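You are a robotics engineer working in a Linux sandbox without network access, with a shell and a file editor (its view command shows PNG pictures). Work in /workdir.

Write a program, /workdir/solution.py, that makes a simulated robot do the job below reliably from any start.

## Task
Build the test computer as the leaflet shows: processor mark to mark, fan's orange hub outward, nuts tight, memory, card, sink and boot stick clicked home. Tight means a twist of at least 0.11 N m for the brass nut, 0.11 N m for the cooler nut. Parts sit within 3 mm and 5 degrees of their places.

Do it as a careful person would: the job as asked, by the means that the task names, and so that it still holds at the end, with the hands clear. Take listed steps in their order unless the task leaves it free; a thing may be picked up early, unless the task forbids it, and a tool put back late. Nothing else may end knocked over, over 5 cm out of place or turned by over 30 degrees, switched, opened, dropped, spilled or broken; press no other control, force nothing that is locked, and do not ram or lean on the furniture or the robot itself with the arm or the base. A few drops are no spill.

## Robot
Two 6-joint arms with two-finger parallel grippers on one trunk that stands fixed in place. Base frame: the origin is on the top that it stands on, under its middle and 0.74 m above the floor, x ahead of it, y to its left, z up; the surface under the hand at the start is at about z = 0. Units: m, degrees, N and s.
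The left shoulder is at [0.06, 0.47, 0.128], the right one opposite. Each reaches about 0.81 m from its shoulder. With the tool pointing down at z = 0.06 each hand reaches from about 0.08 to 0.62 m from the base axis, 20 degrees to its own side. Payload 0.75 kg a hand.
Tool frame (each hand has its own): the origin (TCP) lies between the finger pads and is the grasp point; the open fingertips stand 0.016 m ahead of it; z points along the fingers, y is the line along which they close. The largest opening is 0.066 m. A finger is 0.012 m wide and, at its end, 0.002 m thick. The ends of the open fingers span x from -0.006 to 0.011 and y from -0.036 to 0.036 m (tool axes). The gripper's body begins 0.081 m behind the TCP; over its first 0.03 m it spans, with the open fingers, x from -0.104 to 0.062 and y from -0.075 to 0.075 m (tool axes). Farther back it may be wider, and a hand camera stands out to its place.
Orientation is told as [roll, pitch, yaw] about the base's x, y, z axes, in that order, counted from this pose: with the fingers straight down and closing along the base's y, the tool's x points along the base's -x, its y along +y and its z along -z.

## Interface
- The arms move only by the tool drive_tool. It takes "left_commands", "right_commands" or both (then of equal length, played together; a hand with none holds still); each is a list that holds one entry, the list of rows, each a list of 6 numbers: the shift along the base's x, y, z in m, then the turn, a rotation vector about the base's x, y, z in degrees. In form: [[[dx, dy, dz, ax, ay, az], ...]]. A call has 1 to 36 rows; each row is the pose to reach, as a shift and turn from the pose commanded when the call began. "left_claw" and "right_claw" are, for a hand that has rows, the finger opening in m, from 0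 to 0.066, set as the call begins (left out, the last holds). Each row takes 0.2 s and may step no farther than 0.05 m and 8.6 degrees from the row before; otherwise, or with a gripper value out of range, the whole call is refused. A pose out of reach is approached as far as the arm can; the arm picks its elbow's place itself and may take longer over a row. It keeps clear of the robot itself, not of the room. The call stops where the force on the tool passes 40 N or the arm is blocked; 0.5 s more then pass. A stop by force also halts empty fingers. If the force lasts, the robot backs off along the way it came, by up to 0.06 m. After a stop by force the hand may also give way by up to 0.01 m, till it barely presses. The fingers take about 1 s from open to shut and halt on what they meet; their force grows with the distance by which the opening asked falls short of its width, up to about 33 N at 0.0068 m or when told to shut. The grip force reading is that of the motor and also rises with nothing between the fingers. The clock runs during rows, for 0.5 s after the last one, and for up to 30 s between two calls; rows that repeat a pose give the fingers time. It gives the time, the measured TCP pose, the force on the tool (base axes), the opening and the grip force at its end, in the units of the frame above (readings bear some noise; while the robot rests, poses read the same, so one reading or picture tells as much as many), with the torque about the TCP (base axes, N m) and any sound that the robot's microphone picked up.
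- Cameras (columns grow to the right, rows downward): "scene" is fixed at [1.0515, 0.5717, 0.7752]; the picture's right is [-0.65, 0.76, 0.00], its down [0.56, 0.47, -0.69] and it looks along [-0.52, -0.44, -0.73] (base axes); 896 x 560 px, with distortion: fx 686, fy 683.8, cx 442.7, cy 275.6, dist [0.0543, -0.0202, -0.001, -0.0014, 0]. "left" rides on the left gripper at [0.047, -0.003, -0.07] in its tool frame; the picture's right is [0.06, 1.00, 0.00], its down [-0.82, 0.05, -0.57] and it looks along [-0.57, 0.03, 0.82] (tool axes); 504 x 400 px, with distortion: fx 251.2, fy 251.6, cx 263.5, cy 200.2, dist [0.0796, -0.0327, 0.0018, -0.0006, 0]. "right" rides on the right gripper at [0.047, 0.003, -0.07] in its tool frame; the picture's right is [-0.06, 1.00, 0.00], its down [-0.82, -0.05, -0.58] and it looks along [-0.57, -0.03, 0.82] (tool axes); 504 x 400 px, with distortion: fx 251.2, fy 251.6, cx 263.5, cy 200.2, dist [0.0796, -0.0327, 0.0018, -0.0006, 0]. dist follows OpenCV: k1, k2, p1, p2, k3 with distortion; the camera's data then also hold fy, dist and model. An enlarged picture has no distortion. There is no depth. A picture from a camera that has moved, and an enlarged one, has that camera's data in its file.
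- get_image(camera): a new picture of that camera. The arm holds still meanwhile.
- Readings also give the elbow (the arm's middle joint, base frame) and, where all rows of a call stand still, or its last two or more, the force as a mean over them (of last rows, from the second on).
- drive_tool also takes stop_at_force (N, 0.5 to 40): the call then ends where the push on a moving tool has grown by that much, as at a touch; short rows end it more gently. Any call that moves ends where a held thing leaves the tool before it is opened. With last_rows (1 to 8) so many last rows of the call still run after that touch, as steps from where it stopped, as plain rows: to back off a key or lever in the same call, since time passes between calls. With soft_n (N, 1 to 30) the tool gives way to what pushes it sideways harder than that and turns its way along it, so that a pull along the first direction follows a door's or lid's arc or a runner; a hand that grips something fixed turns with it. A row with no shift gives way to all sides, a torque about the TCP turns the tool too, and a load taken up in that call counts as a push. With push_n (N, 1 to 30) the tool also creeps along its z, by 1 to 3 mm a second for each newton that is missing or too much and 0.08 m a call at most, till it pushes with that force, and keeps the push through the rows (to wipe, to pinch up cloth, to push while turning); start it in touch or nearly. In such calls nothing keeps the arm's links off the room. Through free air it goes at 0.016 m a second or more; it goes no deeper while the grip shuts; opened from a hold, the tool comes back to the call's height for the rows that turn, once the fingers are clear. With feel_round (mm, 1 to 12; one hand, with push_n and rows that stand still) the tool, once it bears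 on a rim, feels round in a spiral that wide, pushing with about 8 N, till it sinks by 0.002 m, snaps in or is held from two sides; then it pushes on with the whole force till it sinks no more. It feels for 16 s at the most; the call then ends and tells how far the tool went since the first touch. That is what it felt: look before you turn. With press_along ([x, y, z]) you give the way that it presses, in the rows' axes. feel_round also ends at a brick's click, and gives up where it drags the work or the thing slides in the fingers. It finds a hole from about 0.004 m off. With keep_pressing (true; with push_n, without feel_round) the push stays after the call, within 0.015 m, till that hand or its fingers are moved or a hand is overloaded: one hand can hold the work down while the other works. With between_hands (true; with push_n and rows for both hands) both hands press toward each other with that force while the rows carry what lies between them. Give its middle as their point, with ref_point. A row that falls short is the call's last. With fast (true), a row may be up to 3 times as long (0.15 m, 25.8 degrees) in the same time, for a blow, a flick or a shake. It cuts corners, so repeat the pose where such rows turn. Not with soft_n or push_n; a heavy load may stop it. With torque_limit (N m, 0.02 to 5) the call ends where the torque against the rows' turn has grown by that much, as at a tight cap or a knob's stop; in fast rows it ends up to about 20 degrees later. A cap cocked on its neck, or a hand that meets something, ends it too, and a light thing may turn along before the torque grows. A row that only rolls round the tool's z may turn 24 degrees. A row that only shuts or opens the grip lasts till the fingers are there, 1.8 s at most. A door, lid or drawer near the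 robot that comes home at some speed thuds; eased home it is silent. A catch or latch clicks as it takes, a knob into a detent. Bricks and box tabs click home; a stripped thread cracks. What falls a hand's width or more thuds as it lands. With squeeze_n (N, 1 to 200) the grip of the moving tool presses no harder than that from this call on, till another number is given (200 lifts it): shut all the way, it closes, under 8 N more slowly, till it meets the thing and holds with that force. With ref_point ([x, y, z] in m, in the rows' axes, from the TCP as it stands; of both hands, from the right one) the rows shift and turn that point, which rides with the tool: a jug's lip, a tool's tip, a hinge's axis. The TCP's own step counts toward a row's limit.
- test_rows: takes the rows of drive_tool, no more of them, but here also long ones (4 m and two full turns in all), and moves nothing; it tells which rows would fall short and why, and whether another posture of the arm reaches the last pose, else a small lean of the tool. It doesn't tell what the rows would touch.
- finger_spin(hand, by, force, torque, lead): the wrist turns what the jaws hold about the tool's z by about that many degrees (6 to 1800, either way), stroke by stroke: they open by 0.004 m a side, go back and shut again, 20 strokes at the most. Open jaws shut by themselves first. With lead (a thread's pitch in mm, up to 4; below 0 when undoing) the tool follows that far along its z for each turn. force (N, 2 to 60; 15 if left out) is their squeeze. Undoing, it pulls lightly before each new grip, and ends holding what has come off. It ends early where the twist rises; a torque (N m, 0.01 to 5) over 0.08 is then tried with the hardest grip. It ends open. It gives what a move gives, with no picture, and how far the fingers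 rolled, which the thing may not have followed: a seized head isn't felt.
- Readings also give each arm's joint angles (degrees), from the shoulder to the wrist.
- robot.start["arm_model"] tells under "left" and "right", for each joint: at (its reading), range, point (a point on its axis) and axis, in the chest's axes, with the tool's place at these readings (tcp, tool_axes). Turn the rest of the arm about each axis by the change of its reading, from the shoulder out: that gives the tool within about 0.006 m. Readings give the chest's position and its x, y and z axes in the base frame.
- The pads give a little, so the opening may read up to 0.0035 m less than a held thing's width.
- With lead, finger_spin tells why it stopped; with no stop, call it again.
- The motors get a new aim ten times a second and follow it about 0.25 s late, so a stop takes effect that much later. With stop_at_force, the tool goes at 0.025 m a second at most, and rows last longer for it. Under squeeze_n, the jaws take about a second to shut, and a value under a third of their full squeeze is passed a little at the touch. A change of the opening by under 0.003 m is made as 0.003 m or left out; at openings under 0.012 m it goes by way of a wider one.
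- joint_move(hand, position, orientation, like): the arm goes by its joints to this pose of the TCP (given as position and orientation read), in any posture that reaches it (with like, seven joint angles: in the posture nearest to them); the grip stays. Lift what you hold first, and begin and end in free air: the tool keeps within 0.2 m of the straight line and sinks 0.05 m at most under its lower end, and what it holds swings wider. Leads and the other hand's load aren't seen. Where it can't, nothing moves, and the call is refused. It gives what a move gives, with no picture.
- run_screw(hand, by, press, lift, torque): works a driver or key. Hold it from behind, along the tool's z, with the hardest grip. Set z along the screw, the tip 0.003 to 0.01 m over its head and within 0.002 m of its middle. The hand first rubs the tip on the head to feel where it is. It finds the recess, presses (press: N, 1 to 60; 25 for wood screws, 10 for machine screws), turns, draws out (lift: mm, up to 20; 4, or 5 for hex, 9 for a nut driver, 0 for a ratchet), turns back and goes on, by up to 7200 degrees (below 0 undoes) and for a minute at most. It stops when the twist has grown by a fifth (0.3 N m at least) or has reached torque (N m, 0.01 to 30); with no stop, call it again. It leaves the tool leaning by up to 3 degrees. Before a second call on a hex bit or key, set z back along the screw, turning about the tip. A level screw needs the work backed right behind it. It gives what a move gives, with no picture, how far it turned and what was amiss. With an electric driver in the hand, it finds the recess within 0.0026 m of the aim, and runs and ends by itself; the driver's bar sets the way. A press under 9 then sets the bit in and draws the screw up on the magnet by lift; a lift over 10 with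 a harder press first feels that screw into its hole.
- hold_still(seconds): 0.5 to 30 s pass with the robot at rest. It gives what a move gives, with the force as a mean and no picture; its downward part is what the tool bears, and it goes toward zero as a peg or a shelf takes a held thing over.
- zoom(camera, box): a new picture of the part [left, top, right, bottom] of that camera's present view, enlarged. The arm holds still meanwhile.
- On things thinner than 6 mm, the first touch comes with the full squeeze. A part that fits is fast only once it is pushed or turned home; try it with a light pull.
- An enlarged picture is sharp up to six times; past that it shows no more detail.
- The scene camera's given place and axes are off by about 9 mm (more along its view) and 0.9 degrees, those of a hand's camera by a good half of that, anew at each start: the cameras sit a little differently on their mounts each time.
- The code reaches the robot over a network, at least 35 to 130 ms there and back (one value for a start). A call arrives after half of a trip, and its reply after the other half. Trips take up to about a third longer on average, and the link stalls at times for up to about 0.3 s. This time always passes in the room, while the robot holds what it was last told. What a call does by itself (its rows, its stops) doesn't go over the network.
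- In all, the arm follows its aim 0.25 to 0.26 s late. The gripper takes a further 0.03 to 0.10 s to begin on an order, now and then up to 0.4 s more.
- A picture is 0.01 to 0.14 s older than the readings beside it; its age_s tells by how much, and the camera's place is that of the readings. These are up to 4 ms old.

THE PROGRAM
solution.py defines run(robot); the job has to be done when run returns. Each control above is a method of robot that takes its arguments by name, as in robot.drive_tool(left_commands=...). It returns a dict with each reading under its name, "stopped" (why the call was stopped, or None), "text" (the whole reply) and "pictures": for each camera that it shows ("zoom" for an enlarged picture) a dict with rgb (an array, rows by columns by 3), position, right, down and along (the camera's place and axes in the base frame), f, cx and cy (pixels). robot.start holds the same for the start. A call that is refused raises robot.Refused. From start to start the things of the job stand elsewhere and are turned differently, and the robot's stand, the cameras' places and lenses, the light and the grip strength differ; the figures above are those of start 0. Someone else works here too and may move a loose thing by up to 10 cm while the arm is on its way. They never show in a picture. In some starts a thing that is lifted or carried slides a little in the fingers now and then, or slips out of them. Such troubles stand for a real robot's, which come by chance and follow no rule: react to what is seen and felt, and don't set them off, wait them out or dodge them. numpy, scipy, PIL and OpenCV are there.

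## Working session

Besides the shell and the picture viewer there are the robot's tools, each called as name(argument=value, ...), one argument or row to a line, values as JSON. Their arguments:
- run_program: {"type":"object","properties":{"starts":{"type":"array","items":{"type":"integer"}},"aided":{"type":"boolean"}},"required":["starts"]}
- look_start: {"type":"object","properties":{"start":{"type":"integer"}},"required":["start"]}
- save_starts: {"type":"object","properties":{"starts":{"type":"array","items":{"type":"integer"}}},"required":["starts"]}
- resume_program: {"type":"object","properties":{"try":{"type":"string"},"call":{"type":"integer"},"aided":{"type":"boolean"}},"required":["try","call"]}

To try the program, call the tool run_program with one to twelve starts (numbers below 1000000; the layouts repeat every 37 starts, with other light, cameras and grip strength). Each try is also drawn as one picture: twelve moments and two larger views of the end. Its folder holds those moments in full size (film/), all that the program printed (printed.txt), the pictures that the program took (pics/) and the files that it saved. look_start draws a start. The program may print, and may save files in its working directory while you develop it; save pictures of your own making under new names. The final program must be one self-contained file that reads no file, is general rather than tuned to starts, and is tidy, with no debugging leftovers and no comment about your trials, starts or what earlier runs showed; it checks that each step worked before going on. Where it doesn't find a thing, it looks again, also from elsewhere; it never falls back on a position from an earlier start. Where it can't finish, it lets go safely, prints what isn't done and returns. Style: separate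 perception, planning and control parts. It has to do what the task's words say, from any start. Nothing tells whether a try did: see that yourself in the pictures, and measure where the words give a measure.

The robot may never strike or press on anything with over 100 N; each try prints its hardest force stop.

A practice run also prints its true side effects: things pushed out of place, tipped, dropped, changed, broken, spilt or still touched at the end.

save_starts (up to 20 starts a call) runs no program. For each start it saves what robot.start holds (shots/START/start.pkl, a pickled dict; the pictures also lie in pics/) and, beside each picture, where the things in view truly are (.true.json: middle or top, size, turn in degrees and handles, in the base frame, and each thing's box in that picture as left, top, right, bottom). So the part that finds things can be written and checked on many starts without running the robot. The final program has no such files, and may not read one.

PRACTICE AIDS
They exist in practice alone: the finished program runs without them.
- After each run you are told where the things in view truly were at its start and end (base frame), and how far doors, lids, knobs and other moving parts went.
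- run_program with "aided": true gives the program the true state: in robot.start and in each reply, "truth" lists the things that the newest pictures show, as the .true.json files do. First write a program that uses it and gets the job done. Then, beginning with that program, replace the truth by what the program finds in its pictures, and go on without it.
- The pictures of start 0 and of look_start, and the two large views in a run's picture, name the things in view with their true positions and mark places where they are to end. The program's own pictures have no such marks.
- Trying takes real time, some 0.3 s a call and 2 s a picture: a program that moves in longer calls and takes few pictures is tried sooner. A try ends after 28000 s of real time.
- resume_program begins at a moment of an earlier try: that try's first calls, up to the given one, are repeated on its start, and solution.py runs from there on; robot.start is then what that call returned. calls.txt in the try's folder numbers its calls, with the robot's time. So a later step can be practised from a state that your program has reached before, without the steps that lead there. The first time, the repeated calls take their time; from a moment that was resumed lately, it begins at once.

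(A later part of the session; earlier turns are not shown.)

run_program(
  starts=[1048,1049,1050,1051,1052,1053,1054,1055,1056,1057,1058,1059],
)

```text
start 1048: the program ran to its end; ended at 1927 s after 1241 calls; force stops 0; side effects: none; picture: runs/029_start1048/film.png
truly, at the start (base frame, m): test frame middle [0.5, 0.04, 0.074], turned 90.0 degrees; main board middle [0.567, -0.28, 0.035], turned 90.0 degrees; coin cell middle [0.647, 0.452, 0.014], turned 90.0 degrees; test processor middle [0.583, 0.275, 0.014], turned 90.0 degrees; contact frame middle [0.507, 0.28, 0.015], turned 90.0 degrees; tower cooler middle [0.41, 0.415, 0.058], turned 90.0 degrees; cooler fan middle [0.41, 0.275, 0.044], turned 90.0 degrees; slim drive middle [0.51, 0.34, 0.054], turned 90.0 degrees; slim drive middle [0.51, 0.38, 0.054], turned 90.0 degrees; brass nut middle [0.645, 0.262, 0.011], turned 90.0 degrees; brass nut middle [0.645, 0.299, 0.011], turned 90.0 degrees; chipset sink middle [0.59, 0.34, 0.013], turned 90.0 degrees; cooler nut middle [0.632, 0.51, 0.007], turned -66.0 degrees; cooler nut middle [0.645, 0.41, 0.011], turned 90.0 degrees; memory stick middle [0.545, 0.421, 0.024], turned 90.0 degrees; memory stick middle [0.545, 0.459, 0.024], turned 90.0 degrees
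truly, at the end (base frame, m): test frame middle [0.465, 0.023, 0.074], turned 92.0 degrees; main board middle [0.466, -0.019, 0.041], turned 92.0 degrees; coin cell middle [0.549, -0.022, 0.037], turned -89.0 degrees; contact frame middle [0.486, -0.018, 0.029], turned 92.0 degrees; tower cooler middle [0.486, -0.02, 0.086], turned 91.0 degrees; cooler fan middle [0.486, -0.052, 0.1], turned 91.0 degrees; slim drive middle [0.516, 0.139, 0.066], turned 92.0 degrees; slim drive middle [0.515, 0.17, 0.066], turned 92.0 degrees; brass nut middle [0.396, 0.11, 0.146], turned 7.0 degrees; brass nut middle [0.389, -0.122, 0.032], turned 65.0 degrees; chipset sink middle [0.544, 0.028, 0.036], turned -89.0 degrees; cooler nut middle [0.485, 0.033, 0.05], turned 144.0 degrees; cooler nut middle [0.488, -0.071, 0.05], turned 155.0 degrees; memory stick middle [0.49, -0.105, 0.048], turned 92.0 degrees; memory stick middle [0.491, -0.123, 0.048], turned 92.0 degrees; video card middle [0.399, 0.02, 0.084], turned 92.0 degrees
The brass nut is down, and the fingers slip on it at a twist of about 0.14 N m.
The brass nut is down, and the fingers slip on it at a twist of about 0.12 N m.
The cooler nut is down, and the fingers slip on it at a twist of about 0.10 N m.
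The cooler nut is down, and the fingers slip on it at a twist of about 0.18 N m.
The brass nut is down, and the fingers slip on it at a twist of about 0.10 N m.
The test computer is built.

start 1049: the program ran to its end; ended at 1971 s after 1296 calls; force stops 0; side effects: none; picture: runs/029_start1049/film.png
truly, at the start (base frame, m): test frame middle [0.45, -0.06, 0.074], turned 90.0 degrees; main board middle [0.517, -0.38, 0.035], turned 90.0 degrees; coin cell middle [0.597, 0.352, 0.014], turned 90.0 degrees; test processor middle [0.533, 0.175, 0.014], turned 90.0 degrees; contact frame middle [0.457, 0.18, 0.015], turned 90.0 degrees; tower cooler middle [0.353, 0.36, 0.058], turned 179.0 degrees; cooler fan middle [0.36, 0.175, 0.044], turned 90.0 degrees; slim drive middle [0.46, 0.24, 0.054], turned 90.0 degrees; slim drive middle [0.46, 0.28, 0.054], turned 90.0 degrees; brass nut middle [0.595, 0.162, 0.011], turned 90.0 degrees; brass nut middle [0.595, 0.199, 0.011], turned 90.0 degrees; chipset sink middle [0.54, 0.24, 0.013], turned 90.0 degrees; cooler nut middle [0.635, 0.324, 0.007], turned -69.0 degrees; cooler nut middle [0.581, 0.232, 0.011], turned -63.0 degrees; memory stick middle [0.495, 0.321, 0.024], turned 90.0 degrees; memory stick middle [0.495, 0.359, 0.024], turned 90.0 degrees
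truly, at the end (base frame, m): test frame middle [0.415, -0.044, 0.074], turned 90.0 degrees; main board middle [0.415, -0.086, 0.041], turned 90.0 degrees; coin cell middle [0.499, -0.09, 0.037], turned -90.0 degrees; test processor middle [0.436, -0.085, 0.031], turned 90.0 degrees; contact frame middle [0.436, -0.085, 0.029], turned 90.0 degrees; tower cooler middle [0.435, -0.085, 0.086], turned 89.0 degrees; cooler fan middle [0.435, -0.118, 0.1], turned 89.0 degrees; slim drive middle [0.47, 0.072, 0.066], turned 90.0 degrees; slim drive middle [0.469, 0.102, 0.066], turned 90.0 degrees; brass nut middle [0.349, 0.045, 0.146], turned 11.0 degrees; brass nut middle [0.497, 0.015, 0.032], turned -18.0 degrees; chipset sink middle [0.494, -0.04, 0.036], turned -89.0 degrees; cooler nut middle [0.435, -0.033, 0.05], turned 135.0 degrees; memory stick middle [0.437, -0.171, 0.048], turned 90.0 degrees; memory stick middle [0.437, -0.189, 0.048], turned 90.0 degrees; video card middle [0.349, -0.045, 0.084], turned 91.0 degrees
main board: it slipped out of the right hand
The brass nut is down, and the fingers slip on it at a twist of about 0.08 N m.
The brass nut is down, and the fingers slip on it at a twist of about 0.08 N m.
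The cooler nut is down, and the fingers slip on it at a twist of about 0.10 N m.
The cooler nut is down, and the fingers slip on it at a twist of about 0.09 N m.
The brass nut is down, and the fingers slip on it at a twist of about 0.15 N m.
The test computer is built.

start 1050: the program ran to its end; ended at 1227 s after 669 calls; force stops 0; side effects: pc memory1 on the floor; picture: runs/029_start1050/film.png
truly, at the start (base frame, m): test frame middle [0.45, -0.06, 0.074], turned 90.0 degrees; main board middle [0.517, -0.38, 0.035], turned 90.0 degrees; coin cell middle [0.597, 0.352, 0.014], turned 90.0 degrees; test processor middle [0.533, 0.175, 0.014], turned 90.0 degrees; contact frame middle [0.457, 0.18, 0.015], turned 90.0 degrees; tower cooler middle [0.36, 0.315, 0.058], turned 90.0 degrees; cooler fan middle [0.36, 0.175, 0.044], turned 90.0 degrees; slim drive middle [0.46, 0.24, 0.054], turned 90.0 degrees; slim drive middle [0.46, 0.28, 0.054], turned 90.0 degrees; brass nut middle [0.595, 0.162, 0.011], turned 90.0 degrees; brass nut middle [0.595, 0.199, 0.011], turned 90.0 degrees; chipset sink middle [0.54, 0.24, 0.013], turned 90.0 degrees; cooler nut middle [0.483, 0.384, 0.012], turned 90.0 degrees; cooler nut middle [0.587, 0.252, 0.011], turned 120.0 degrees; memory stick middle [0.495, 0.321, 0.024], turned 90.0 degrees; memory stick middle [0.495, 0.359, 0.024], turned 90.0 degrees
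truly, at the end (base frame, m): test frame middle [0.416, -0.086, 0.074], turned 84.0 degrees; main board middle [0.411, -0.128, 0.041], turned 84.0 degrees; coin cell middle [0.493, -0.142, 0.037], turned -96.0 degrees; test processor middle [0.431, -0.13, 0.031], turned 84.0 degrees; contact frame middle [0.431, -0.13, 0.029], turned 84.0 degrees; tower cooler middle [0.431, -0.129, 0.087], turned 84.0 degrees; cooler fan middle [0.413, 0.257, 0.046], turned 79.0 degrees; slim drive middle [0.547, 0.289, 0.053], turned 79.0 degrees; slim drive middle [0.53, 0.334, 0.054], turned 79.0 degrees; brass nut middle [0.603, 0.199, 0.012], turned -46.0 degrees; brass nut middle [0.504, -0.038, 0.032], turned -40.0 degrees; chipset sink middle [0.495, -0.092, 0.036], turned -97.0 degrees; cooler nut middle [0.573, 0.43, 0.012], turned 79.0 degrees; cooler nut middle [0.631, 0.179, 0.011], turned -117.0 degrees; memory stick middle [0.572, 0.364, 0.024], turned 79.0 degrees; memory stick middle [1.044, 0.141, -0.737], turned 59.0 degrees
main board: it slipped out of the right hand
The brass nut is down, and the fingers slip on it at a twist of about 0.10 N m.
The brass nut is down, and the fingers slip on it at a twist of about 0.14 N m.
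cooler nut: the cooler nut is wedged fast on the tray
cooler nut: it slipped out of the left hand
cooler nut: the fingers don't get round the cooler nut
cooler nut: no hand gets at the cooler nut
cooler nut: no hand gets at the cooler nut
cooler nut: no hand gets at the cooler nut
cooler nut: no hand gets at the cooler nut
cooler nut: no hand gets at the cooler nut
giving up on the cooler nut
Not done: cooler nut, cooler nut, fan, memory stick, memory stick, video card, brass nut on the post, boot stick, slim drive, slim drive

start 1051: the program ran to its end; ended at 1832 s after 1214 calls; force stops 0; side effects: none; picture: runs/029_start1051/film.png
truly, at the start (base frame, m): test frame middle [0.45, -0.06, 0.074], turned 90.0 degrees; main board middle [0.517, -0.38, 0.035], turned 90.0 degrees; coin cell middle [0.597, 0.352, 0.014], turned 90.0 degrees; test processor middle [0.533, 0.175, 0.014], turned 90.0 degrees; contact frame middle [0.457, 0.18, 0.015], turned 90.0 degrees; tower cooler middle [0.36, 0.315, 0.058], turned 90.0 degrees; cooler fan middle [0.36, 0.175, 0.044], turned 90.0 degrees; slim drive middle [0.46, 0.24, 0.054], turned 90.0 degrees; slim drive middle [0.46, 0.28, 0.054], turned 90.0 degrees; brass nut middle [0.595, 0.162, 0.011], turned 90.0 degrees; brass nut middle [0.631, 0.393, 0.007], turned 141.0 degrees; chipset sink middle [0.54, 0.24, 0.013], turned 90.0 degrees; cooler nut middle [0.58, 0.276, 0.011], turned 98.0 degrees; cooler nut middle [0.39, 0.213, 0.011], turned -15.0 degrees; memory stick middle [0.495, 0.321, 0.024], turned 90.0 degrees; memory stick middle [0.495, 0.359, 0.024], turned 90.0 degrees
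truly, at the end (base frame, m): test frame middle [0.417, -0.044, 0.074], turned 90.0 degrees; main board middle [0.417, -0.085, 0.041], turned 90.0 degrees; coin cell middle [0.5, -0.09, 0.037], turned -89.0 degrees; test processor middle [0.437, -0.085, 0.031], turned 91.0 degrees; contact frame middle [0.437, -0.085, 0.029], turned 90.0 degrees; tower cooler middle [0.436, -0.084, 0.086], turned 90.0 degrees; cooler fan middle [0.436, -0.117, 0.1], turned 90.0 degrees; slim drive middle [0.472, 0.072, 0.066], turned 90.0 degrees; slim drive middle [0.471, 0.102, 0.066], turned 90.0 degrees; brass nut middle [0.35, 0.045, 0.146], turned 11.0 degrees; brass nut middle [0.498, 0.015, 0.032], turned -2.0 degrees; chipset sink middle [0.496, -0.04, 0.036], turned -90.0 degrees; cooler nut middle [0.436, -0.033, 0.05], turned -49.0 degrees; cooler nut middle [0.437, -0.137, 0.05], turned -4.0 degrees; memory stick middle [0.439, -0.171, 0.048], turned 90.0 degrees; memory stick middle [0.439, -0.189, 0.048], turned 90.0 degrees
The brass nut is down, and the fingers slip on it at a twist of about 0.09 N m.
The brass nut is down, and the fingers slip on it at a twist of about 0.10 N m.
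The cooler nut is down, and the fingers slip on it at a twist of about 0.10 N m.
The cooler nut is down, and the fingers slip on it at a twist of about 0.12 N m.
The brass nut is down, and the fingers slip on it at a twist of about 0.10 N m.
The test computer is built.

start 1052: the program ran to its end; ended at 2012 s after 1295 calls; force stops 1, the hardest at 40 N; side effects: none; picture: runs/029_start1052/film.png
truly, at the start (base frame, m): test frame middle [0.45, -0.06, 0.074], turned 90.0 degrees; main board middle [0.517, -0.38, 0.035], turned 90.0 degrees; coin cell middle [0.597, 0.352, 0.014], turned 90.0 degrees; test processor middle [0.533, 0.175, 0.014], turned 90.0 degrees; contact frame middle [0.457, 0.18, 0.015], turned 90.0 degrees; tower cooler middle [0.36, 0.315, 0.058], turned 90.0 degrees; cooler fan middle [0.36, 0.175, 0.044], turned 90.0 degrees; slim drive middle [0.46, 0.24, 0.054], turned 90.0 degrees; slim drive middle [0.46, 0.28, 0.054], turned 90.0 degrees; brass nut middle [0.595, 0.162, 0.011], turned 90.0 degrees; brass nut middle [0.6, 0.394, 0.007], turned 96.0 degrees; chipset sink middle [0.54, 0.24, 0.013], turned 90.0 degrees; cooler nut middle [0.595, 0.273, 0.011], turned 90.0 degrees; cooler nut middle [0.388, 0.212, 0.011], turned 168.0 degrees; memory stick middle [0.495, 0.321, 0.024], turned 90.0 degrees; memory stick middle [0.495, 0.359, 0.024], turned 90.0 degrees
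truly, at the end (base frame, m): test frame middle [0.415, -0.041, 0.074], turned 90.0 degrees; main board middle [0.414, -0.083, 0.041], turned 90.0 degrees; coin cell middle [0.497, -0.088, 0.037], turned -90.0 degrees; contact frame middle [0.435, -0.083, 0.029], turned 91.0 degrees; tower cooler middle [0.434, -0.084, 0.086], turned 89.0 degrees; cooler fan middle [0.434, -0.117, 0.1], turned 89.0 degrees; slim drive middle [0.469, 0.075, 0.066], turned 90.0 degrees; slim drive middle [0.469, 0.105, 0.066], turned 90.0 degrees; brass nut middle [0.348, 0.048, 0.146], turned 13.0 degrees; brass nut middle [0.336, -0.183, 0.032], turned 140.0 degrees; chipset sink middle [0.493, -0.038, 0.036], turned -90.0 degrees; cooler nut middle [0.434, -0.031, 0.05], turned -109.0 degrees; memory stick middle [0.436, -0.169, 0.048], turned 90.0 degrees; memory stick middle [0.436, -0.187, 0.048], turned 90.0 degrees; video card middle [0.348, -0.043, 0.084], turned 91.0 degrees; brass nut middle [0.496, 0.018, 0.032], turned -43.0 degrees
The brass nut is down, and the fingers slip on it at a twist of about 0.13 N m.
The brass nut is down, and the fingers slip on it at a twist of about 0.08 N m.
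The cooler nut is down, and the fingers slip on it at a twist of about 0.11 N m.
The cooler nut is down, and the fingers slip on it at a twist of about 0.16 N m.
fan: it slipped out of the right hand
brass nut on the post: the brass nut isn't on its stud
The brass nut is down, and the fingers slip on it at a twist of about 0.11 N m.
The test computer is built.

start 1053: the program ran to its end; ended at 1876 s after 1254 calls; force stops 0; side effects: none; picture: runs/029_start1053/film.png
truly, at the start (base frame, m): test frame middle [0.45, -0.06, 0.074], turned 90.0 degrees; main board middle [0.517, -0.38, 0.035], turned 90.0 degrees; test processor middle [0.533, 0.175, 0.014], turned 90.0 degrees; contact frame middle [0.457, 0.18, 0.015], turned 90.0 degrees; tower cooler middle [0.36, 0.315, 0.058], turned 90.0 degrees; cooler fan middle [0.233, 0.222, 0.04], turned 159.0 degrees; slim drive middle [0.46, 0.24, 0.054], turned 90.0 degrees; slim drive middle [0.46, 0.28, 0.054], turned 90.0 degrees; brass nut middle [0.595, 0.162, 0.011], turned 90.0 degrees; brass nut middle [0.595, 0.199, 0.011], turned 90.0 degrees; chipset sink middle [0.54, 0.24, 0.013], turned 90.0 degrees; cooler nut middle [0.622, 0.393, 0.007], turned 130.0 degrees; cooler nut middle [0.595, 0.31, 0.011], turned 90.0 degrees; memory stick middle [0.495, 0.321, 0.024], turned 90.0 degrees; memory stick middle [0.495, 0.359, 0.024], turned 90.0 degrees; video card middle [0.351, -0.379, 0.06], turned 90.0 degrees
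truly, at the end (base frame, m): test frame middle [0.419, -0.046, 0.074], turned 90.0 degrees; main board middle [0.419, -0.087, 0.041], turned 90.0 degrees; coin cell middle [0.502, -0.092, 0.037], turned -90.0 degrees; contact frame middle [0.439, -0.087, 0.029], turned 91.0 degrees; tower cooler middle [0.439, -0.088, 0.086], turned 89.0 degrees; cooler fan middle [0.438, -0.121, 0.1], turned 89.0 degrees; slim drive middle [0.474, 0.069, 0.066], turned 90.0 degrees; slim drive middle [0.473, 0.1, 0.066], turned 90.0 degrees; brass nut middle [0.353, 0.043, 0.146], turned 11.0 degrees; brass nut middle [0.339, -0.188, 0.032], turned 67.0 degrees; chipset sink middle [0.498, -0.042, 0.036], turned -90.0 degrees; cooler nut middle [0.439, -0.139, 0.05], turned 28.0 degrees; memory stick middle [0.44, -0.173, 0.048], turned 90.0 degrees; memory stick middle [0.441, -0.191, 0.048], turned 90.0 degrees; video card middle [0.353, -0.046, 0.084], turned 90.0 degrees; brass nut middle [0.501, 0.012, 0.032], turned -31.0 degrees
The brass nut is down, and the fingers slip on it at a twist of about 0.17 N m.
The brass nut is down, and the fingers slip on it at a twist of about 0.16 N m.
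The cooler nut is down, and the fingers slip on it at a twist of about 0.08 N m.
The cooler nut is down, and the fingers slip on it at a twist of about 0.18 N m.
The brass nut is down, and the fingers slip on it at a twist of about 0.21 N m.
The test computer is built.

start 1054: the program ran to its end; ended at 180 s after 137 calls; force stops 0; side effects: pc thumb nut2 is still touched; picture: runs/029_start1054/film.png
truly, at the start (base frame, m): test frame middle [0.45, -0.06, 0.074], turned 90.0 degrees; main board middle [0.517, -0.38, 0.035], turned 90.0 degrees; coin cell middle [0.597, 0.352, 0.014], turned 90.0 degrees; test processor middle [0.533, 0.175, 0.014], turned 90.0 degrees; contact frame middle [0.457, 0.18, 0.015], turned 90.0 degrees; tower cooler middle [0.36, 0.315, 0.058], turned 90.0 degrees; cooler fan middle [0.36, 0.175, 0.044], turned 90.0 degrees; slim drive middle [0.46, 0.24, 0.054], turned 90.0 degrees; slim drive middle [0.46, 0.28, 0.054], turned 90.0 degrees; brass nut middle [0.634, 0.252, 0.007], turned -100.0 degrees; brass nut middle [0.595, 0.199, 0.011], turned 90.0 degrees; chipset sink middle [0.54, 0.24, 0.013], turned 90.0 degrees; cooler nut middle [0.595, 0.273, 0.011], turned 90.0 degrees; cooler nut middle [0.634, 0.289, 0.007], turned -57.0 degrees; memory stick middle [0.495, 0.321, 0.024], turned 90.0 degrees; memory stick middle [0.495, 0.359, 0.024], turned 90.0 degrees
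truly, at the end (base frame, m): test frame middle [0.417, -0.043, 0.074], turned 91.0 degrees; main board middle [0.418, -0.085, 0.041], turned 91.0 degrees; coin cell middle [0.597, 0.352, 0.014], turned 90.0 degrees; test processor middle [0.533, 0.175, 0.014], turned 90.0 degrees; contact frame middle [0.457, 0.18, 0.015], turned 90.0 degrees; tower cooler middle [0.36, 0.315, 0.058], turned 90.0 degrees; cooler fan middle [0.36, 0.175, 0.044], turned 90.0 degrees; slim drive middle [0.46, 0.24, 0.054], turned 90.0 degrees; slim drive middle [0.46, 0.28, 0.054], turned 90.0 degrees; brass nut middle [0.634, 0.252, 0.007], turned -100.0 degrees; brass nut middle [0.595, 0.199, 0.011], turned 90.0 degrees; chipset sink middle [0.54, 0.24, 0.013], turned 90.0 degrees; cooler nut middle [0.595, 0.273, 0.011], turned 90.0 degrees; cooler nut middle [0.634, 0.289, 0.007], turned -57.0 degrees; memory stick middle [0.495, 0.321, 0.024], turned 90.0 degrees; memory stick middle [0.495, 0.359, 0.024], turned 90.0 degrees
brass nut on the board: no place to put the brass nut down
brass nut on the board: no place to put the brass nut down
brass nut on the board: no place to put the brass nut down
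brass nut on the board: no place to put the brass nut down
brass nut on the board: no place to put the brass nut down
brass nut on the board: no place to put the brass nut down
brass nut on the board: no place to put the brass nut down
brass nut on the board: no place to put the brass nut down
giving up on the brass nut on the board
no place to put the brass nut down
Not done: brass nut on the board, brass nut on the board, coin cell, chipset sink, processor, contact frame, tower cooler, cooler nut, cooler nut, fan, memory stick, memory stick, video card, brass nut on the post, boot stick, slim drive, slim drive

start 1055: the program ran to its end; ended at 2000 s after 1306 calls; force stops 0; side effects: none; picture: runs/029_start1055/film.png
truly, at the start (base frame, m): test frame middle [0.45, -0.06, 0.074], turned 90.0 degrees; main board middle [0.517, -0.38, 0.035], turned 90.0 degrees; coin cell middle [0.597, 0.352, 0.014], turned 90.0 degrees; test processor middle [0.533, 0.175, 0.014], turned 90.0 degrees; contact frame middle [0.457, 0.18, 0.015], turned 90.0 degrees; tower cooler middle [0.36, 0.315, 0.058], turned 90.0 degrees; cooler fan middle [0.36, 0.175, 0.044], turned 90.0 degrees; slim drive middle [0.46, 0.24, 0.054], turned 90.0 degrees; slim drive middle [0.46, 0.28, 0.054], turned 90.0 degrees; brass nut middle [0.595, 0.162, 0.011], turned 90.0 degrees; brass nut middle [0.595, 0.199, 0.011], turned 90.0 degrees; chipset sink middle [0.386, 0.22, 0.013], turned -5.0 degrees; cooler nut middle [0.605, 0.23, 0.011], turned 105.0 degrees; cooler nut middle [0.601, 0.275, 0.011], turned 119.0 degrees; memory stick middle [0.495, 0.321, 0.024], turned 90.0 degrees; memory stick middle [0.495, 0.359, 0.024], turned 90.0 degrees
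truly, at the end (base frame, m): test frame middle [0.41, -0.036, 0.074], turned 90.0 degrees; main board middle [0.41, -0.078, 0.041], turned 90.0 degrees; coin cell middle [0.493, -0.082, 0.037], turned -89.0 degrees; test processor middle [0.429, -0.077, 0.031], turned 90.0 degrees; contact frame middle [0.43, -0.078, 0.029], turned 90.0 degrees; tower cooler middle [0.429, -0.076, 0.086], turned 90.0 degrees; cooler fan middle [0.429, -0.109, 0.1], turned 89.0 degrees; slim drive middle [0.465, 0.079, 0.066], turned 90.0 degrees; slim drive middle [0.465, 0.109, 0.066], turned 90.0 degrees; brass nut middle [0.344, 0.053, 0.146], turned 18.0 degrees; brass nut middle [0.33, -0.178, 0.032], turned -20.0 degrees; chipset sink middle [0.489, -0.033, 0.036], turned -89.0 degrees; cooler nut middle [0.43, -0.13, 0.05], turned -36.0 degrees; cooler nut middle [0.43, -0.026, 0.05], turned -29.0 degrees; memory stick middle [0.431, -0.164, 0.048], turned 90.0 degrees; memory stick middle [0.431, -0.182, 0.048], turned 90.0 degrees
The brass nut is down, and the fingers slip on it at a twist of about 0.12 N m.
The brass nut is down, and the fingers slip on it at a twist of about 0.13 N m.
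The cooler nut is down, and the fingers slip on it at a twist of about 0.10 N m.
The cooler nut is down, and the fingers slip on it at a twist of about 0.11 N m.
The brass nut is down, and the fingers slip on it at a twist of about 0.09 N m.
The test computer is built.

start 1056: the program ran to its end; ended at 1705 s after 840 calls; force stops 0; side effects: none; picture: runs/029_start1056/film.png
truly, at the start (base frame, m): test frame middle [0.4, 0.037, 0.074], turned 90.0 degrees; main board middle [0.465, -0.283, 0.035], turned 90.0 degrees; coin cell middle [0.55, 0.449, 0.014], turned 90.0 degrees; test processor middle [0.485, 0.272, 0.014], turned 90.0 degrees; contact frame middle [0.409, 0.277, 0.015], turned 90.0 degrees; tower cooler middle [0.312, 0.413, 0.058], turned 90.0 degrees; cooler fan middle [0.212, 0.328, 0.04], turned -149.0 degrees; slim drive middle [0.412, 0.337, 0.054], turned 90.0 degrees; slim drive middle [0.412, 0.377, 0.054], turned 90.0 degrees; brass nut middle [0.547, 0.258, 0.011], turned 90.0 degrees; brass nut middle [0.547, 0.295, 0.011], turned 90.0 degrees; chipset sink middle [0.507, 0.347, 0.013], turned -6.0 degrees; cooler nut middle [0.547, 0.369, 0.011], turned 90.0 degrees; cooler nut middle [0.547, 0.407, 0.011], turned 90.0 degrees; memory stick middle [0.448, 0.418, 0.024], turned 90.0 degrees; memory stick middle [0.448, 0.456, 0.024], turned 90.0 degrees
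truly, at the end (base frame, m): test frame middle [0.4, 0.038, 0.074], turned 90.0 degrees; main board middle [0.399, -0.005, 0.041], turned 90.0 degrees; coin cell middle [0.482, -0.01, 0.037], turned 90.0 degrees; test processor middle [0.419, -0.005, 0.031], turned 89.0 degrees; contact frame middle [0.42, -0.005, 0.029], turned 90.0 degrees; tower cooler middle [0.418, -0.004, 0.086], turned 90.0 degrees; cooler fan middle [0.418, -0.037, 0.1], turned -90.0 degrees; slim drive middle [0.412, 0.337, 0.054], turned 90.0 degrees; slim drive middle [0.412, 0.377, 0.054], turned 90.0 degrees; brass nut middle [0.547, 0.259, 0.011], turned 90.0 degrees; brass nut middle [0.482, 0.095, 0.032], turned 70.0 degrees; chipset sink middle [0.478, 0.04, 0.036], turned 90.0 degrees; cooler nut middle [0.419, -0.057, 0.05], turned 80.0 degrees; cooler nut middle [0.419, 0.047, 0.05], turned -134.0 degrees; memory stick middle [0.447, 0.418, 0.024], turned 90.0 degrees; memory stick middle [0.448, 0.456, 0.024], turned 90.0 degrees
The brass nut is down, and the fingers slip on it at a twist of about 0.10 N m.
The brass nut is down, and the fingers slip on it at a twist of about 0.10 N m.
The cooler nut is down, and the fingers slip on it at a twist of about 0.09 N m.
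The cooler nut is down, and the fingers slip on it at a twist of about 0.08 N m.
fan: it slipped out of the right hand
fan: the fan's orange hub doesn't face outward
fan: no hand gets at the fan
fan: no hand gets at the fan
fan: no hand gets at the fan
fan: no hand gets at the fan
fan: no hand gets at the fan
fan: no hand gets at the fan
giving up on the fan
Not done: fan, memory stick, memory stick, video card, brass nut on the post, boot stick, slim drive, slim drive

start 1057: the program ran to its end; ended at 2048 s after 1306 calls; force stops 0; side effects: none; picture: runs/029_start1057/film.png
truly, at the start (base frame, m): test frame middle [0.45, -0.06, 0.074], turned 90.0 degrees; main board middle [0.517, -0.38, 0.035], turned 90.0 degrees; coin cell middle [0.597, 0.352, 0.014], turned 90.0 degrees; test processor middle [0.533, 0.175, 0.014], turned 90.0 degrees; contact frame middle [0.457, 0.18, 0.015], turned 90.0 degrees; tower cooler middle [0.36, 0.315, 0.058], turned 90.0 degrees; cooler fan middle [0.241, 0.222, 0.04], turned -17.0 degrees; slim drive middle [0.46, 0.24, 0.054], turned 90.0 degrees; slim drive middle [0.46, 0.28, 0.054], turned 90.0 degrees; brass nut middle [0.582, 0.27, 0.011], turned -67.0 degrees; brass nut middle [0.388, 0.226, 0.011], turned 99.0 degrees; chipset sink middle [0.54, 0.24, 0.013], turned 90.0 degrees; cooler nut middle [0.636, 0.349, 0.007], turned 145.0 degrees; cooler nut middle [0.595, 0.31, 0.011], turned 90.0 degrees; memory stick middle [0.495, 0.321, 0.024], turned 90.0 degrees; memory stick middle [0.495, 0.359, 0.024], turned 90.0 degrees
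truly, at the end (base frame, m): test frame middle [0.417, -0.043, 0.074], turned 90.0 degrees; main board middle [0.416, -0.085, 0.041], turned 90.0 degrees; coin cell middle [0.5, -0.09, 0.037], turned -89.0 degrees; test processor middle [0.436, -0.084, 0.031], turned 90.0 degrees; contact frame middle [0.436, -0.085, 0.029], turned 91.0 degrees; tower cooler middle [0.435, -0.086, 0.086], turned 90.0 degrees; cooler fan middle [0.436, -0.119, 0.1], turned 91.0 degrees; slim drive middle [0.471, 0.072, 0.066], turned 90.0 degrees; slim drive middle [0.471, 0.103, 0.066], turned 90.0 degrees; brass nut middle [0.498, 0.016, 0.032], turned -110.0 degrees; chipset sink middle [0.495, -0.04, 0.036], turned -89.0 degrees; cooler nut middle [0.437, -0.137, 0.05], turned 53.0 degrees; cooler nut middle [0.436, -0.033, 0.05], turned -104.0 degrees; memory stick middle [0.438, -0.171, 0.048], turned 90.0 degrees; memory stick middle [0.438, -0.189, 0.048], turned 90.0 degrees; video card middle [0.351, -0.044, 0.084], turned 90.0 degrees
The brass nut is down, and the fingers slip on it at a twist of about 0.11 N m.
The brass nut is down, and the fingers slip on it at a twist of about 0.11 N m.
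The cooler nut is down, and the fingers slip on it at a twist of about 0.08 N m.
The cooler nut is down, and the fingers slip on it at a twist of about 0.15 N m.
fan: it slipped out of the right hand
memory stick: it slipped out of the left hand
The brass nut is down, and the fingers slip on it at a twist of about 0.09 N m.
slim drive: it slipped out of the left hand
slim drive: it slipped out of the left hand
The test computer is built.

start 1058: the program ran to its end; ended at 1898 s after 1196 calls; force stops 0; side effects: none; picture: runs/029_start1058/film.png
truly, at the start (base frame, m): test frame middle [0.45, -0.01, 0.074], turned 90.0 degrees; main board middle [0.517, -0.33, 0.035], turned 90.0 degrees; coin cell middle [0.597, 0.402, 0.014], turned 90.0 degrees; test processor middle [0.533, 0.225, 0.014], turned 90.0 degrees; contact frame middle [0.457, 0.23, 0.015], turned 90.0 degrees; tower cooler middle [0.36, 0.365, 0.058], turned 90.0 degrees; cooler fan middle [0.36, 0.225, 0.044], turned 90.0 degrees; slim drive middle [0.46, 0.29, 0.054], turned 90.0 degrees; slim drive middle [0.46, 0.33, 0.054], turned 90.0 degrees; brass nut middle [0.585, 0.286, 0.011], turned 79.0 degrees; brass nut middle [0.595, 0.249, 0.011], turned 90.0 degrees; chipset sink middle [0.54, 0.29, 0.013], turned 90.0 degrees; cooler nut middle [0.595, 0.323, 0.011], turned 90.0 degrees; cooler nut middle [0.58, 0.445, 0.007], turned 125.0 degrees; memory stick middle [0.495, 0.371, 0.024], turned 90.0 degrees; memory stick middle [0.495, 0.409, 0.024], turned 90.0 degrees
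truly, at the end (base frame, m): test frame middle [0.424, 0.005, 0.074], turned 91.0 degrees; main board middle [0.426, -0.036, 0.041], turned 91.0 degrees; coin cell middle [0.509, -0.039, 0.037], turned 92.0 degrees; contact frame middle [0.446, -0.036, 0.029], turned 91.0 degrees; tower cooler middle [0.445, -0.036, 0.086], turned 91.0 degrees; cooler fan middle [0.445, -0.069, 0.1], turned 91.0 degrees; slim drive middle [0.477, 0.121, 0.066], turned 91.0 degrees; slim drive middle [0.476, 0.151, 0.066], turned 91.0 degrees; brass nut middle [0.347, -0.138, 0.032], turned 39.0 degrees; brass nut middle [0.505, 0.065, 0.032], turned -82.0 degrees; chipset sink middle [0.504, 0.01, 0.036], turned -89.0 degrees; cooler nut middle [0.447, -0.088, 0.05], turned 55.0 degrees; cooler nut middle [0.445, 0.016, 0.05], turned -9.0 degrees; memory stick middle [0.448, -0.122, 0.048], turned 91.0 degrees; memory stick middle [0.449, -0.14, 0.048], turned 91.0 degrees; video card middle [0.359, 0.004, 0.084], turned 91.0 degrees
The brass nut is down, and the fingers slip on it at a twist of about 0.10 N m.
The brass nut is down, and the fingers slip on it at a twist of about 0.14 N m.
The cooler nut is down, and the fingers slip on it at a twist of about 0.10 N m.
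The cooler nut is down, and the fingers slip on it at a twist of about 0.12 N m.
fan: it slipped out of the right hand
The brass nut is down, and the fingers slip on it at a twist of about 0.11 N m.
The test computer is built.

start 1059: the program ran to its end; ended at 1914 s after 1288 calls; force stops 0; side effects: none; picture: runs/029_start1059/film.png
truly, at the start (base frame, m): test frame middle [0.45, -0.06, 0.074], turned 90.0 degrees; main board middle [0.517, -0.38, 0.035], turned 90.0 degrees; coin cell middle [0.597, 0.352, 0.014], turned 90.0 degrees; test processor middle [0.533, 0.175, 0.014], turned 90.0 degrees; contact frame middle [0.457, 0.18, 0.015], turned 90.0 degrees; tower cooler middle [0.36, 0.315, 0.058], turned 90.0 degrees; cooler fan middle [0.259, 0.244, 0.04], turned 19.0 degrees; slim drive middle [0.46, 0.24, 0.054], turned 90.0 degrees; slim drive middle [0.46, 0.28, 0.054], turned 90.0 degrees; brass nut middle [0.595, 0.162, 0.011], turned 90.0 degrees; brass nut middle [0.603, 0.393, 0.007], turned 1.0 degrees; chipset sink middle [0.54, 0.24, 0.013], turned 90.0 degrees; cooler nut middle [0.377, 0.213, 0.011], turned -107.0 degrees; cooler nut middle [0.595, 0.292, 0.011], turned -56.0 degrees; memory stick middle [0.495, 0.321, 0.024], turned 90.0 degrees; memory stick middle [0.495, 0.359, 0.024], turned 90.0 degrees
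truly, at the end (base frame, m): test frame middle [0.414, -0.041, 0.074], turned 90.0 degrees; main board middle [0.414, -0.084, 0.041], turned 90.0 degrees; coin cell middle [0.497, -0.089, 0.037], turned -89.0 degrees; contact frame middle [0.434, -0.084, 0.029], turned 90.0 degrees; tower cooler middle [0.434, -0.085, 0.086], turned 89.0 degrees; cooler fan middle [0.434, -0.118, 0.1], turned 89.0 degrees; slim drive middle [0.469, 0.073, 0.066], turned 90.0 degrees; slim drive middle [0.469, 0.103, 0.066], turned 90.0 degrees; brass nut middle [0.334, -0.183, 0.032], turned 24.0 degrees; brass nut middle [0.348, 0.048, 0.146], turned 40.0 degrees; chipset sink middle [0.493, -0.039, 0.036], turned -90.0 degrees; cooler nut middle [0.434, -0.032, 0.05], turned -27.0 degrees; cooler nut middle [0.434, -0.136, 0.05], turned -53.0 degrees; memory stick middle [0.435, -0.17, 0.048], turned 90.0 degrees; memory stick middle [0.435, -0.188, 0.048], turned 90.0 degrees; video card middle [0.348, -0.043, 0.084], turned 90.0 degrees
The brass nut is down, and the fingers slip on it at a twist of about 0.11 N m.
The brass nut is down, and the fingers slip on it at a twist of about 0.15 N m.
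The cooler nut is down, and the fingers slip on it at a twist of about 0.10 N m.
The cooler nut is down, and the fingers slip on it at a twist of about 0.09 N m.
brass nut on the post: the fingers don't get round the brass nut
The brass nut is down, and the fingers slip on it at a twist of about 0.08 N m.
The test computer is built.
```

```bash
cd /workdir; cmp solution.py bak/solution_029.py && echo same; ls runs/029_start1054 runs/029_start1054/pics | tail -22; tail -32 runs/029_start1054/calls.txt | tr '\n' ';'; sed -n '/^class Grasps/,/^def nut_kind/p' src/b_parts.py; grep -n -A8 "^FAN" src/b_parts.py
```

```text
same
092_zoom.json
092_zoom.png
096_zoom.json
096_zoom.png
097_zoom.json
097_zoom.png
106_zoom.json
106_zoom.png
107_zoom.json
107_zoom.png
112_zoom.json
112_zoom.png
120_zoom.json
120_zoom.png
129_zoom.json
129_zoom.png
131_zoom.json
131_zoom.png
144_zoom.json
144_zoom.png
155_zoom.json
155_zoom.png
106 132.9 s joint_move;107 133.7 s drive_tool;108 134.9 s drive_tool;109 135.0 s zoom;110 139.4 s drive_tool;111 139.5 s zoom;112 140.6 s joint_move;113 141.4 s joint_move;114 142.3 s joint_move;115 143.1 s joint_move;116 143.9 s joint_move;117 144.8 s joint_move;118 145.6 s drive_tool;119 146.8 s drive_tool;120 152.2 s drive_tool;121 156.4 s drive_tool;122 156.6 s zoom;123 157.8 s joint_move;124 158.6 s joint_move;125 159.4 s joint_move;126 160.3 s joint_move;127 161.1 s joint_move;128 161.9 s joint_move;129 162.8 s joint_move;130 163.6 s drive_tool;131 164.8 s drive_tool;132 164.9 s zoom;133 168.2 s drive_tool;134 171.2 s drive_tool;135 174.3 s drive_tool;136 177.3 s drive_tool;137 180.3 s drive_tool;class Grasps:
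    """Tool poses in a part's frame, with the width gripped and a cost for each."""
    tools: np.ndarray
    widths: np.ndarray
    costs: np.ndarray
    checked: dict = field(default_factory=dict)

    @staticmethod
    def listed(entries):
        """Grasps from a list of (tool, width, cost), without repeats."""
        found = {fingerprint(entry[0]): entry for entry in reversed(entries)}
        return Grasps(*map(np.array, zip(*found.values()))) if found else None

    def free(self, index, shape):
        """Whether the open hand keeps clear of the part itself."""
        if index not in self.checked:
            hand = hand_bodies(self.tools[index], opened(self.widths[index], 2.5 * MM))
            self.checked[index] = gap(skin(hand), [(shape, at())], MM) >= 0.15 * MM
        return self.checked[index]


@dataclass(eq=False)
class Kind:
    """Heights are in millimetres above the seat: of its mouth, of the part before it is fastened, and of letting go.
    Pinches serve while it is upright, holds when it has fallen. Of the turns that leave its outline as it is,
    alike ones give other ways to sit in the seat, twins differ in colour, and the same ones can't be told apart."""
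    shape: Shape
    pinches: list
    holds: list
    mouth: float
    snug: float = 0.0
    let_go: float = 0.0
    alike: list = field(default_factory=lambda: [at()])
    twins: list = field(default_factory=lambda: [at()])
    same: list = field(default_factory=lambda: [at()])
    clicks: bool = False
    screws: bool = False
    stands: bool = False
    focus: tuple = (0, 0, 0)
    crown: tuple = (0, 0)
    aside: tuple = (0, 0, 0)
    weight: float = 0.1
    play: float = 0.0

    @cached_property
    def middle(self):
        return (self.shape.low + self.shape.high) / 2

    @cached_property
    def size(self):
        return np.linalg.norm(self.shape.high - self.shape.low) / 2

    @cached_property
    def attitudes(self):
        """The ways in which it stands or lies steadily on a level top, as far as their outlines differ."""
        found = {}
        for tip, yaw in product((0 * X, 90 * X, -90 * X, 90 * Y, -90 * Y, 180 * X), range(0, 360, 15)):
            turned = at(yaw=yaw) @ pose(rot(tip * DEG))
            looks = (pose((turned @ a @ b @ c)[:3, :3]) for a, b, c in product(self.alike, self.twins, self.same))
            extent = np.abs(pose(rot(tip * DEG))[:3, :3]) @ (self.shape.high - self.shape.low)
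            if extent[:2].min() > 0.24 * extent[2]:
                found.setdefault(min(map(fingerprint, looks)), turned[:3, :3])
        return sorted(found.values(), key=lambda axes: -round(axes[2, 2]))

    @cached_property
    def grasps(self):
        found = []
        for pinch in self.pinches:
            inward = -Z if abs(pinch.axis[2]) < 0.5 else X
            for tool, cost in pinch.tools(inward):
                found += [(turn @ tool, pinch.width * MM, cost) for turn in self.alike]
        return Grasps.listed(found)

    def righted(self, place):
        """The most upright of the poses that can't be told from a given one."""
        return max((place @ turn for turn in self.same), key=lambda each: 10 * each[2, 2] + np.trace(each))

    def lying_grasps(self, place):
        """Grasps from above on a part that lies any way: deep enough to reach its faces, yet clear of what it lies on."""
        found = []
        for hold, turn in product(self.holds, self.alike):
            down = -(place @ turn)[2, :3]
            if abs(hold.axis @ down) > 0.8:
                continue
            floor = (self.shape.skin @ down).max()
            for tool, cost in hold.tools(unit(down - hold.axis * (hold.axis @ down))):
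                lowest = (carry(tool, TIP) @ down).max() + abs(hold.axis @ down) * hold.width * MM / 2
                for lift in max(lowest - floor + 0.8 * MM, 0) + np.array([0, 2.5 * MM]):
                    if lift * (tool[:3, 2] @ down) < 4.9 * MM and lift * abs(tool[:3, 0] @ down) < 3 * MM:
                        found.append((turn @ shift(-lift * down) @ tool, hold.width * MM, cost + 4 + lift / MM))
        return Grasps.listed(found)


def fingerprint(matrix):
    return np.round(matrix[:3] * [99.7, 99.7, 99.7, 1997]).astype(int).tobytes()


def turns(count, axis=Z, centre=(0, 0, 0)):
    return [turn_about(axis * 2 * np.pi * index / count, np.array(centre) * MM) for index in range(count)]


def grid(xs, ys, zs, middle=(0, 0), cost=0.0):
    """Spots for the pads: the worse the farther from the middle, and each level a little worse than the one before."""
    return [(x, y, z, cost + np.hypot(x - middle[0], y - middle[1]) / 15 + 0.4 * rank)
            for x, y, (rank, z) in product(xs, ys, enumerate(zs))]


def nut_kind(colour):
158:FAN = Kind(fan(), [Pinch(Y, 25, grid([0], [0], [77]) + grid((-30, 30), [0], [74]), 100)],
159-           [Pinch(Y, 25, grid((-35, 0, 35), [0], (75, 5)) + grid((-35, 35), [0], [40]))],
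160-           mouth=45, let_go=10, twins=turns(2), same=turns(4, Y, (0, 0, 40)), weight=1, aside=(0, -6, 0), stands=True)
161-MEMORY = Kind(memory(), [Pinch(Y, 6.6, grid((0, -15, 15, -30, 30, -50, 52), [0], (29, 34)), 100)],
162-              [Pinch(Y, 6.6, grid((0, -25, 25, -52, 52), [0], (30, 17))), Pinch(Z, 40, grid((0, -20, 20, -40, 40), [0], [20]))],
163-              mouth=4.5, snug=0.7, twins=turns(2), clicks=True, weight=0.3)
164-CARD_TAB = Pinch(Z, 1.6, grid([14], [111], [111.2]))
165-CARD = Kind(card(), [Pinch(X, 30.8, grid([14.6], (0, -20, 20, -45, 45), [92], (14.6, 0))
166-                           + grid([14.6], (0, -20, 20), (76, 62), (14.6, 0), 2), 100)],
```

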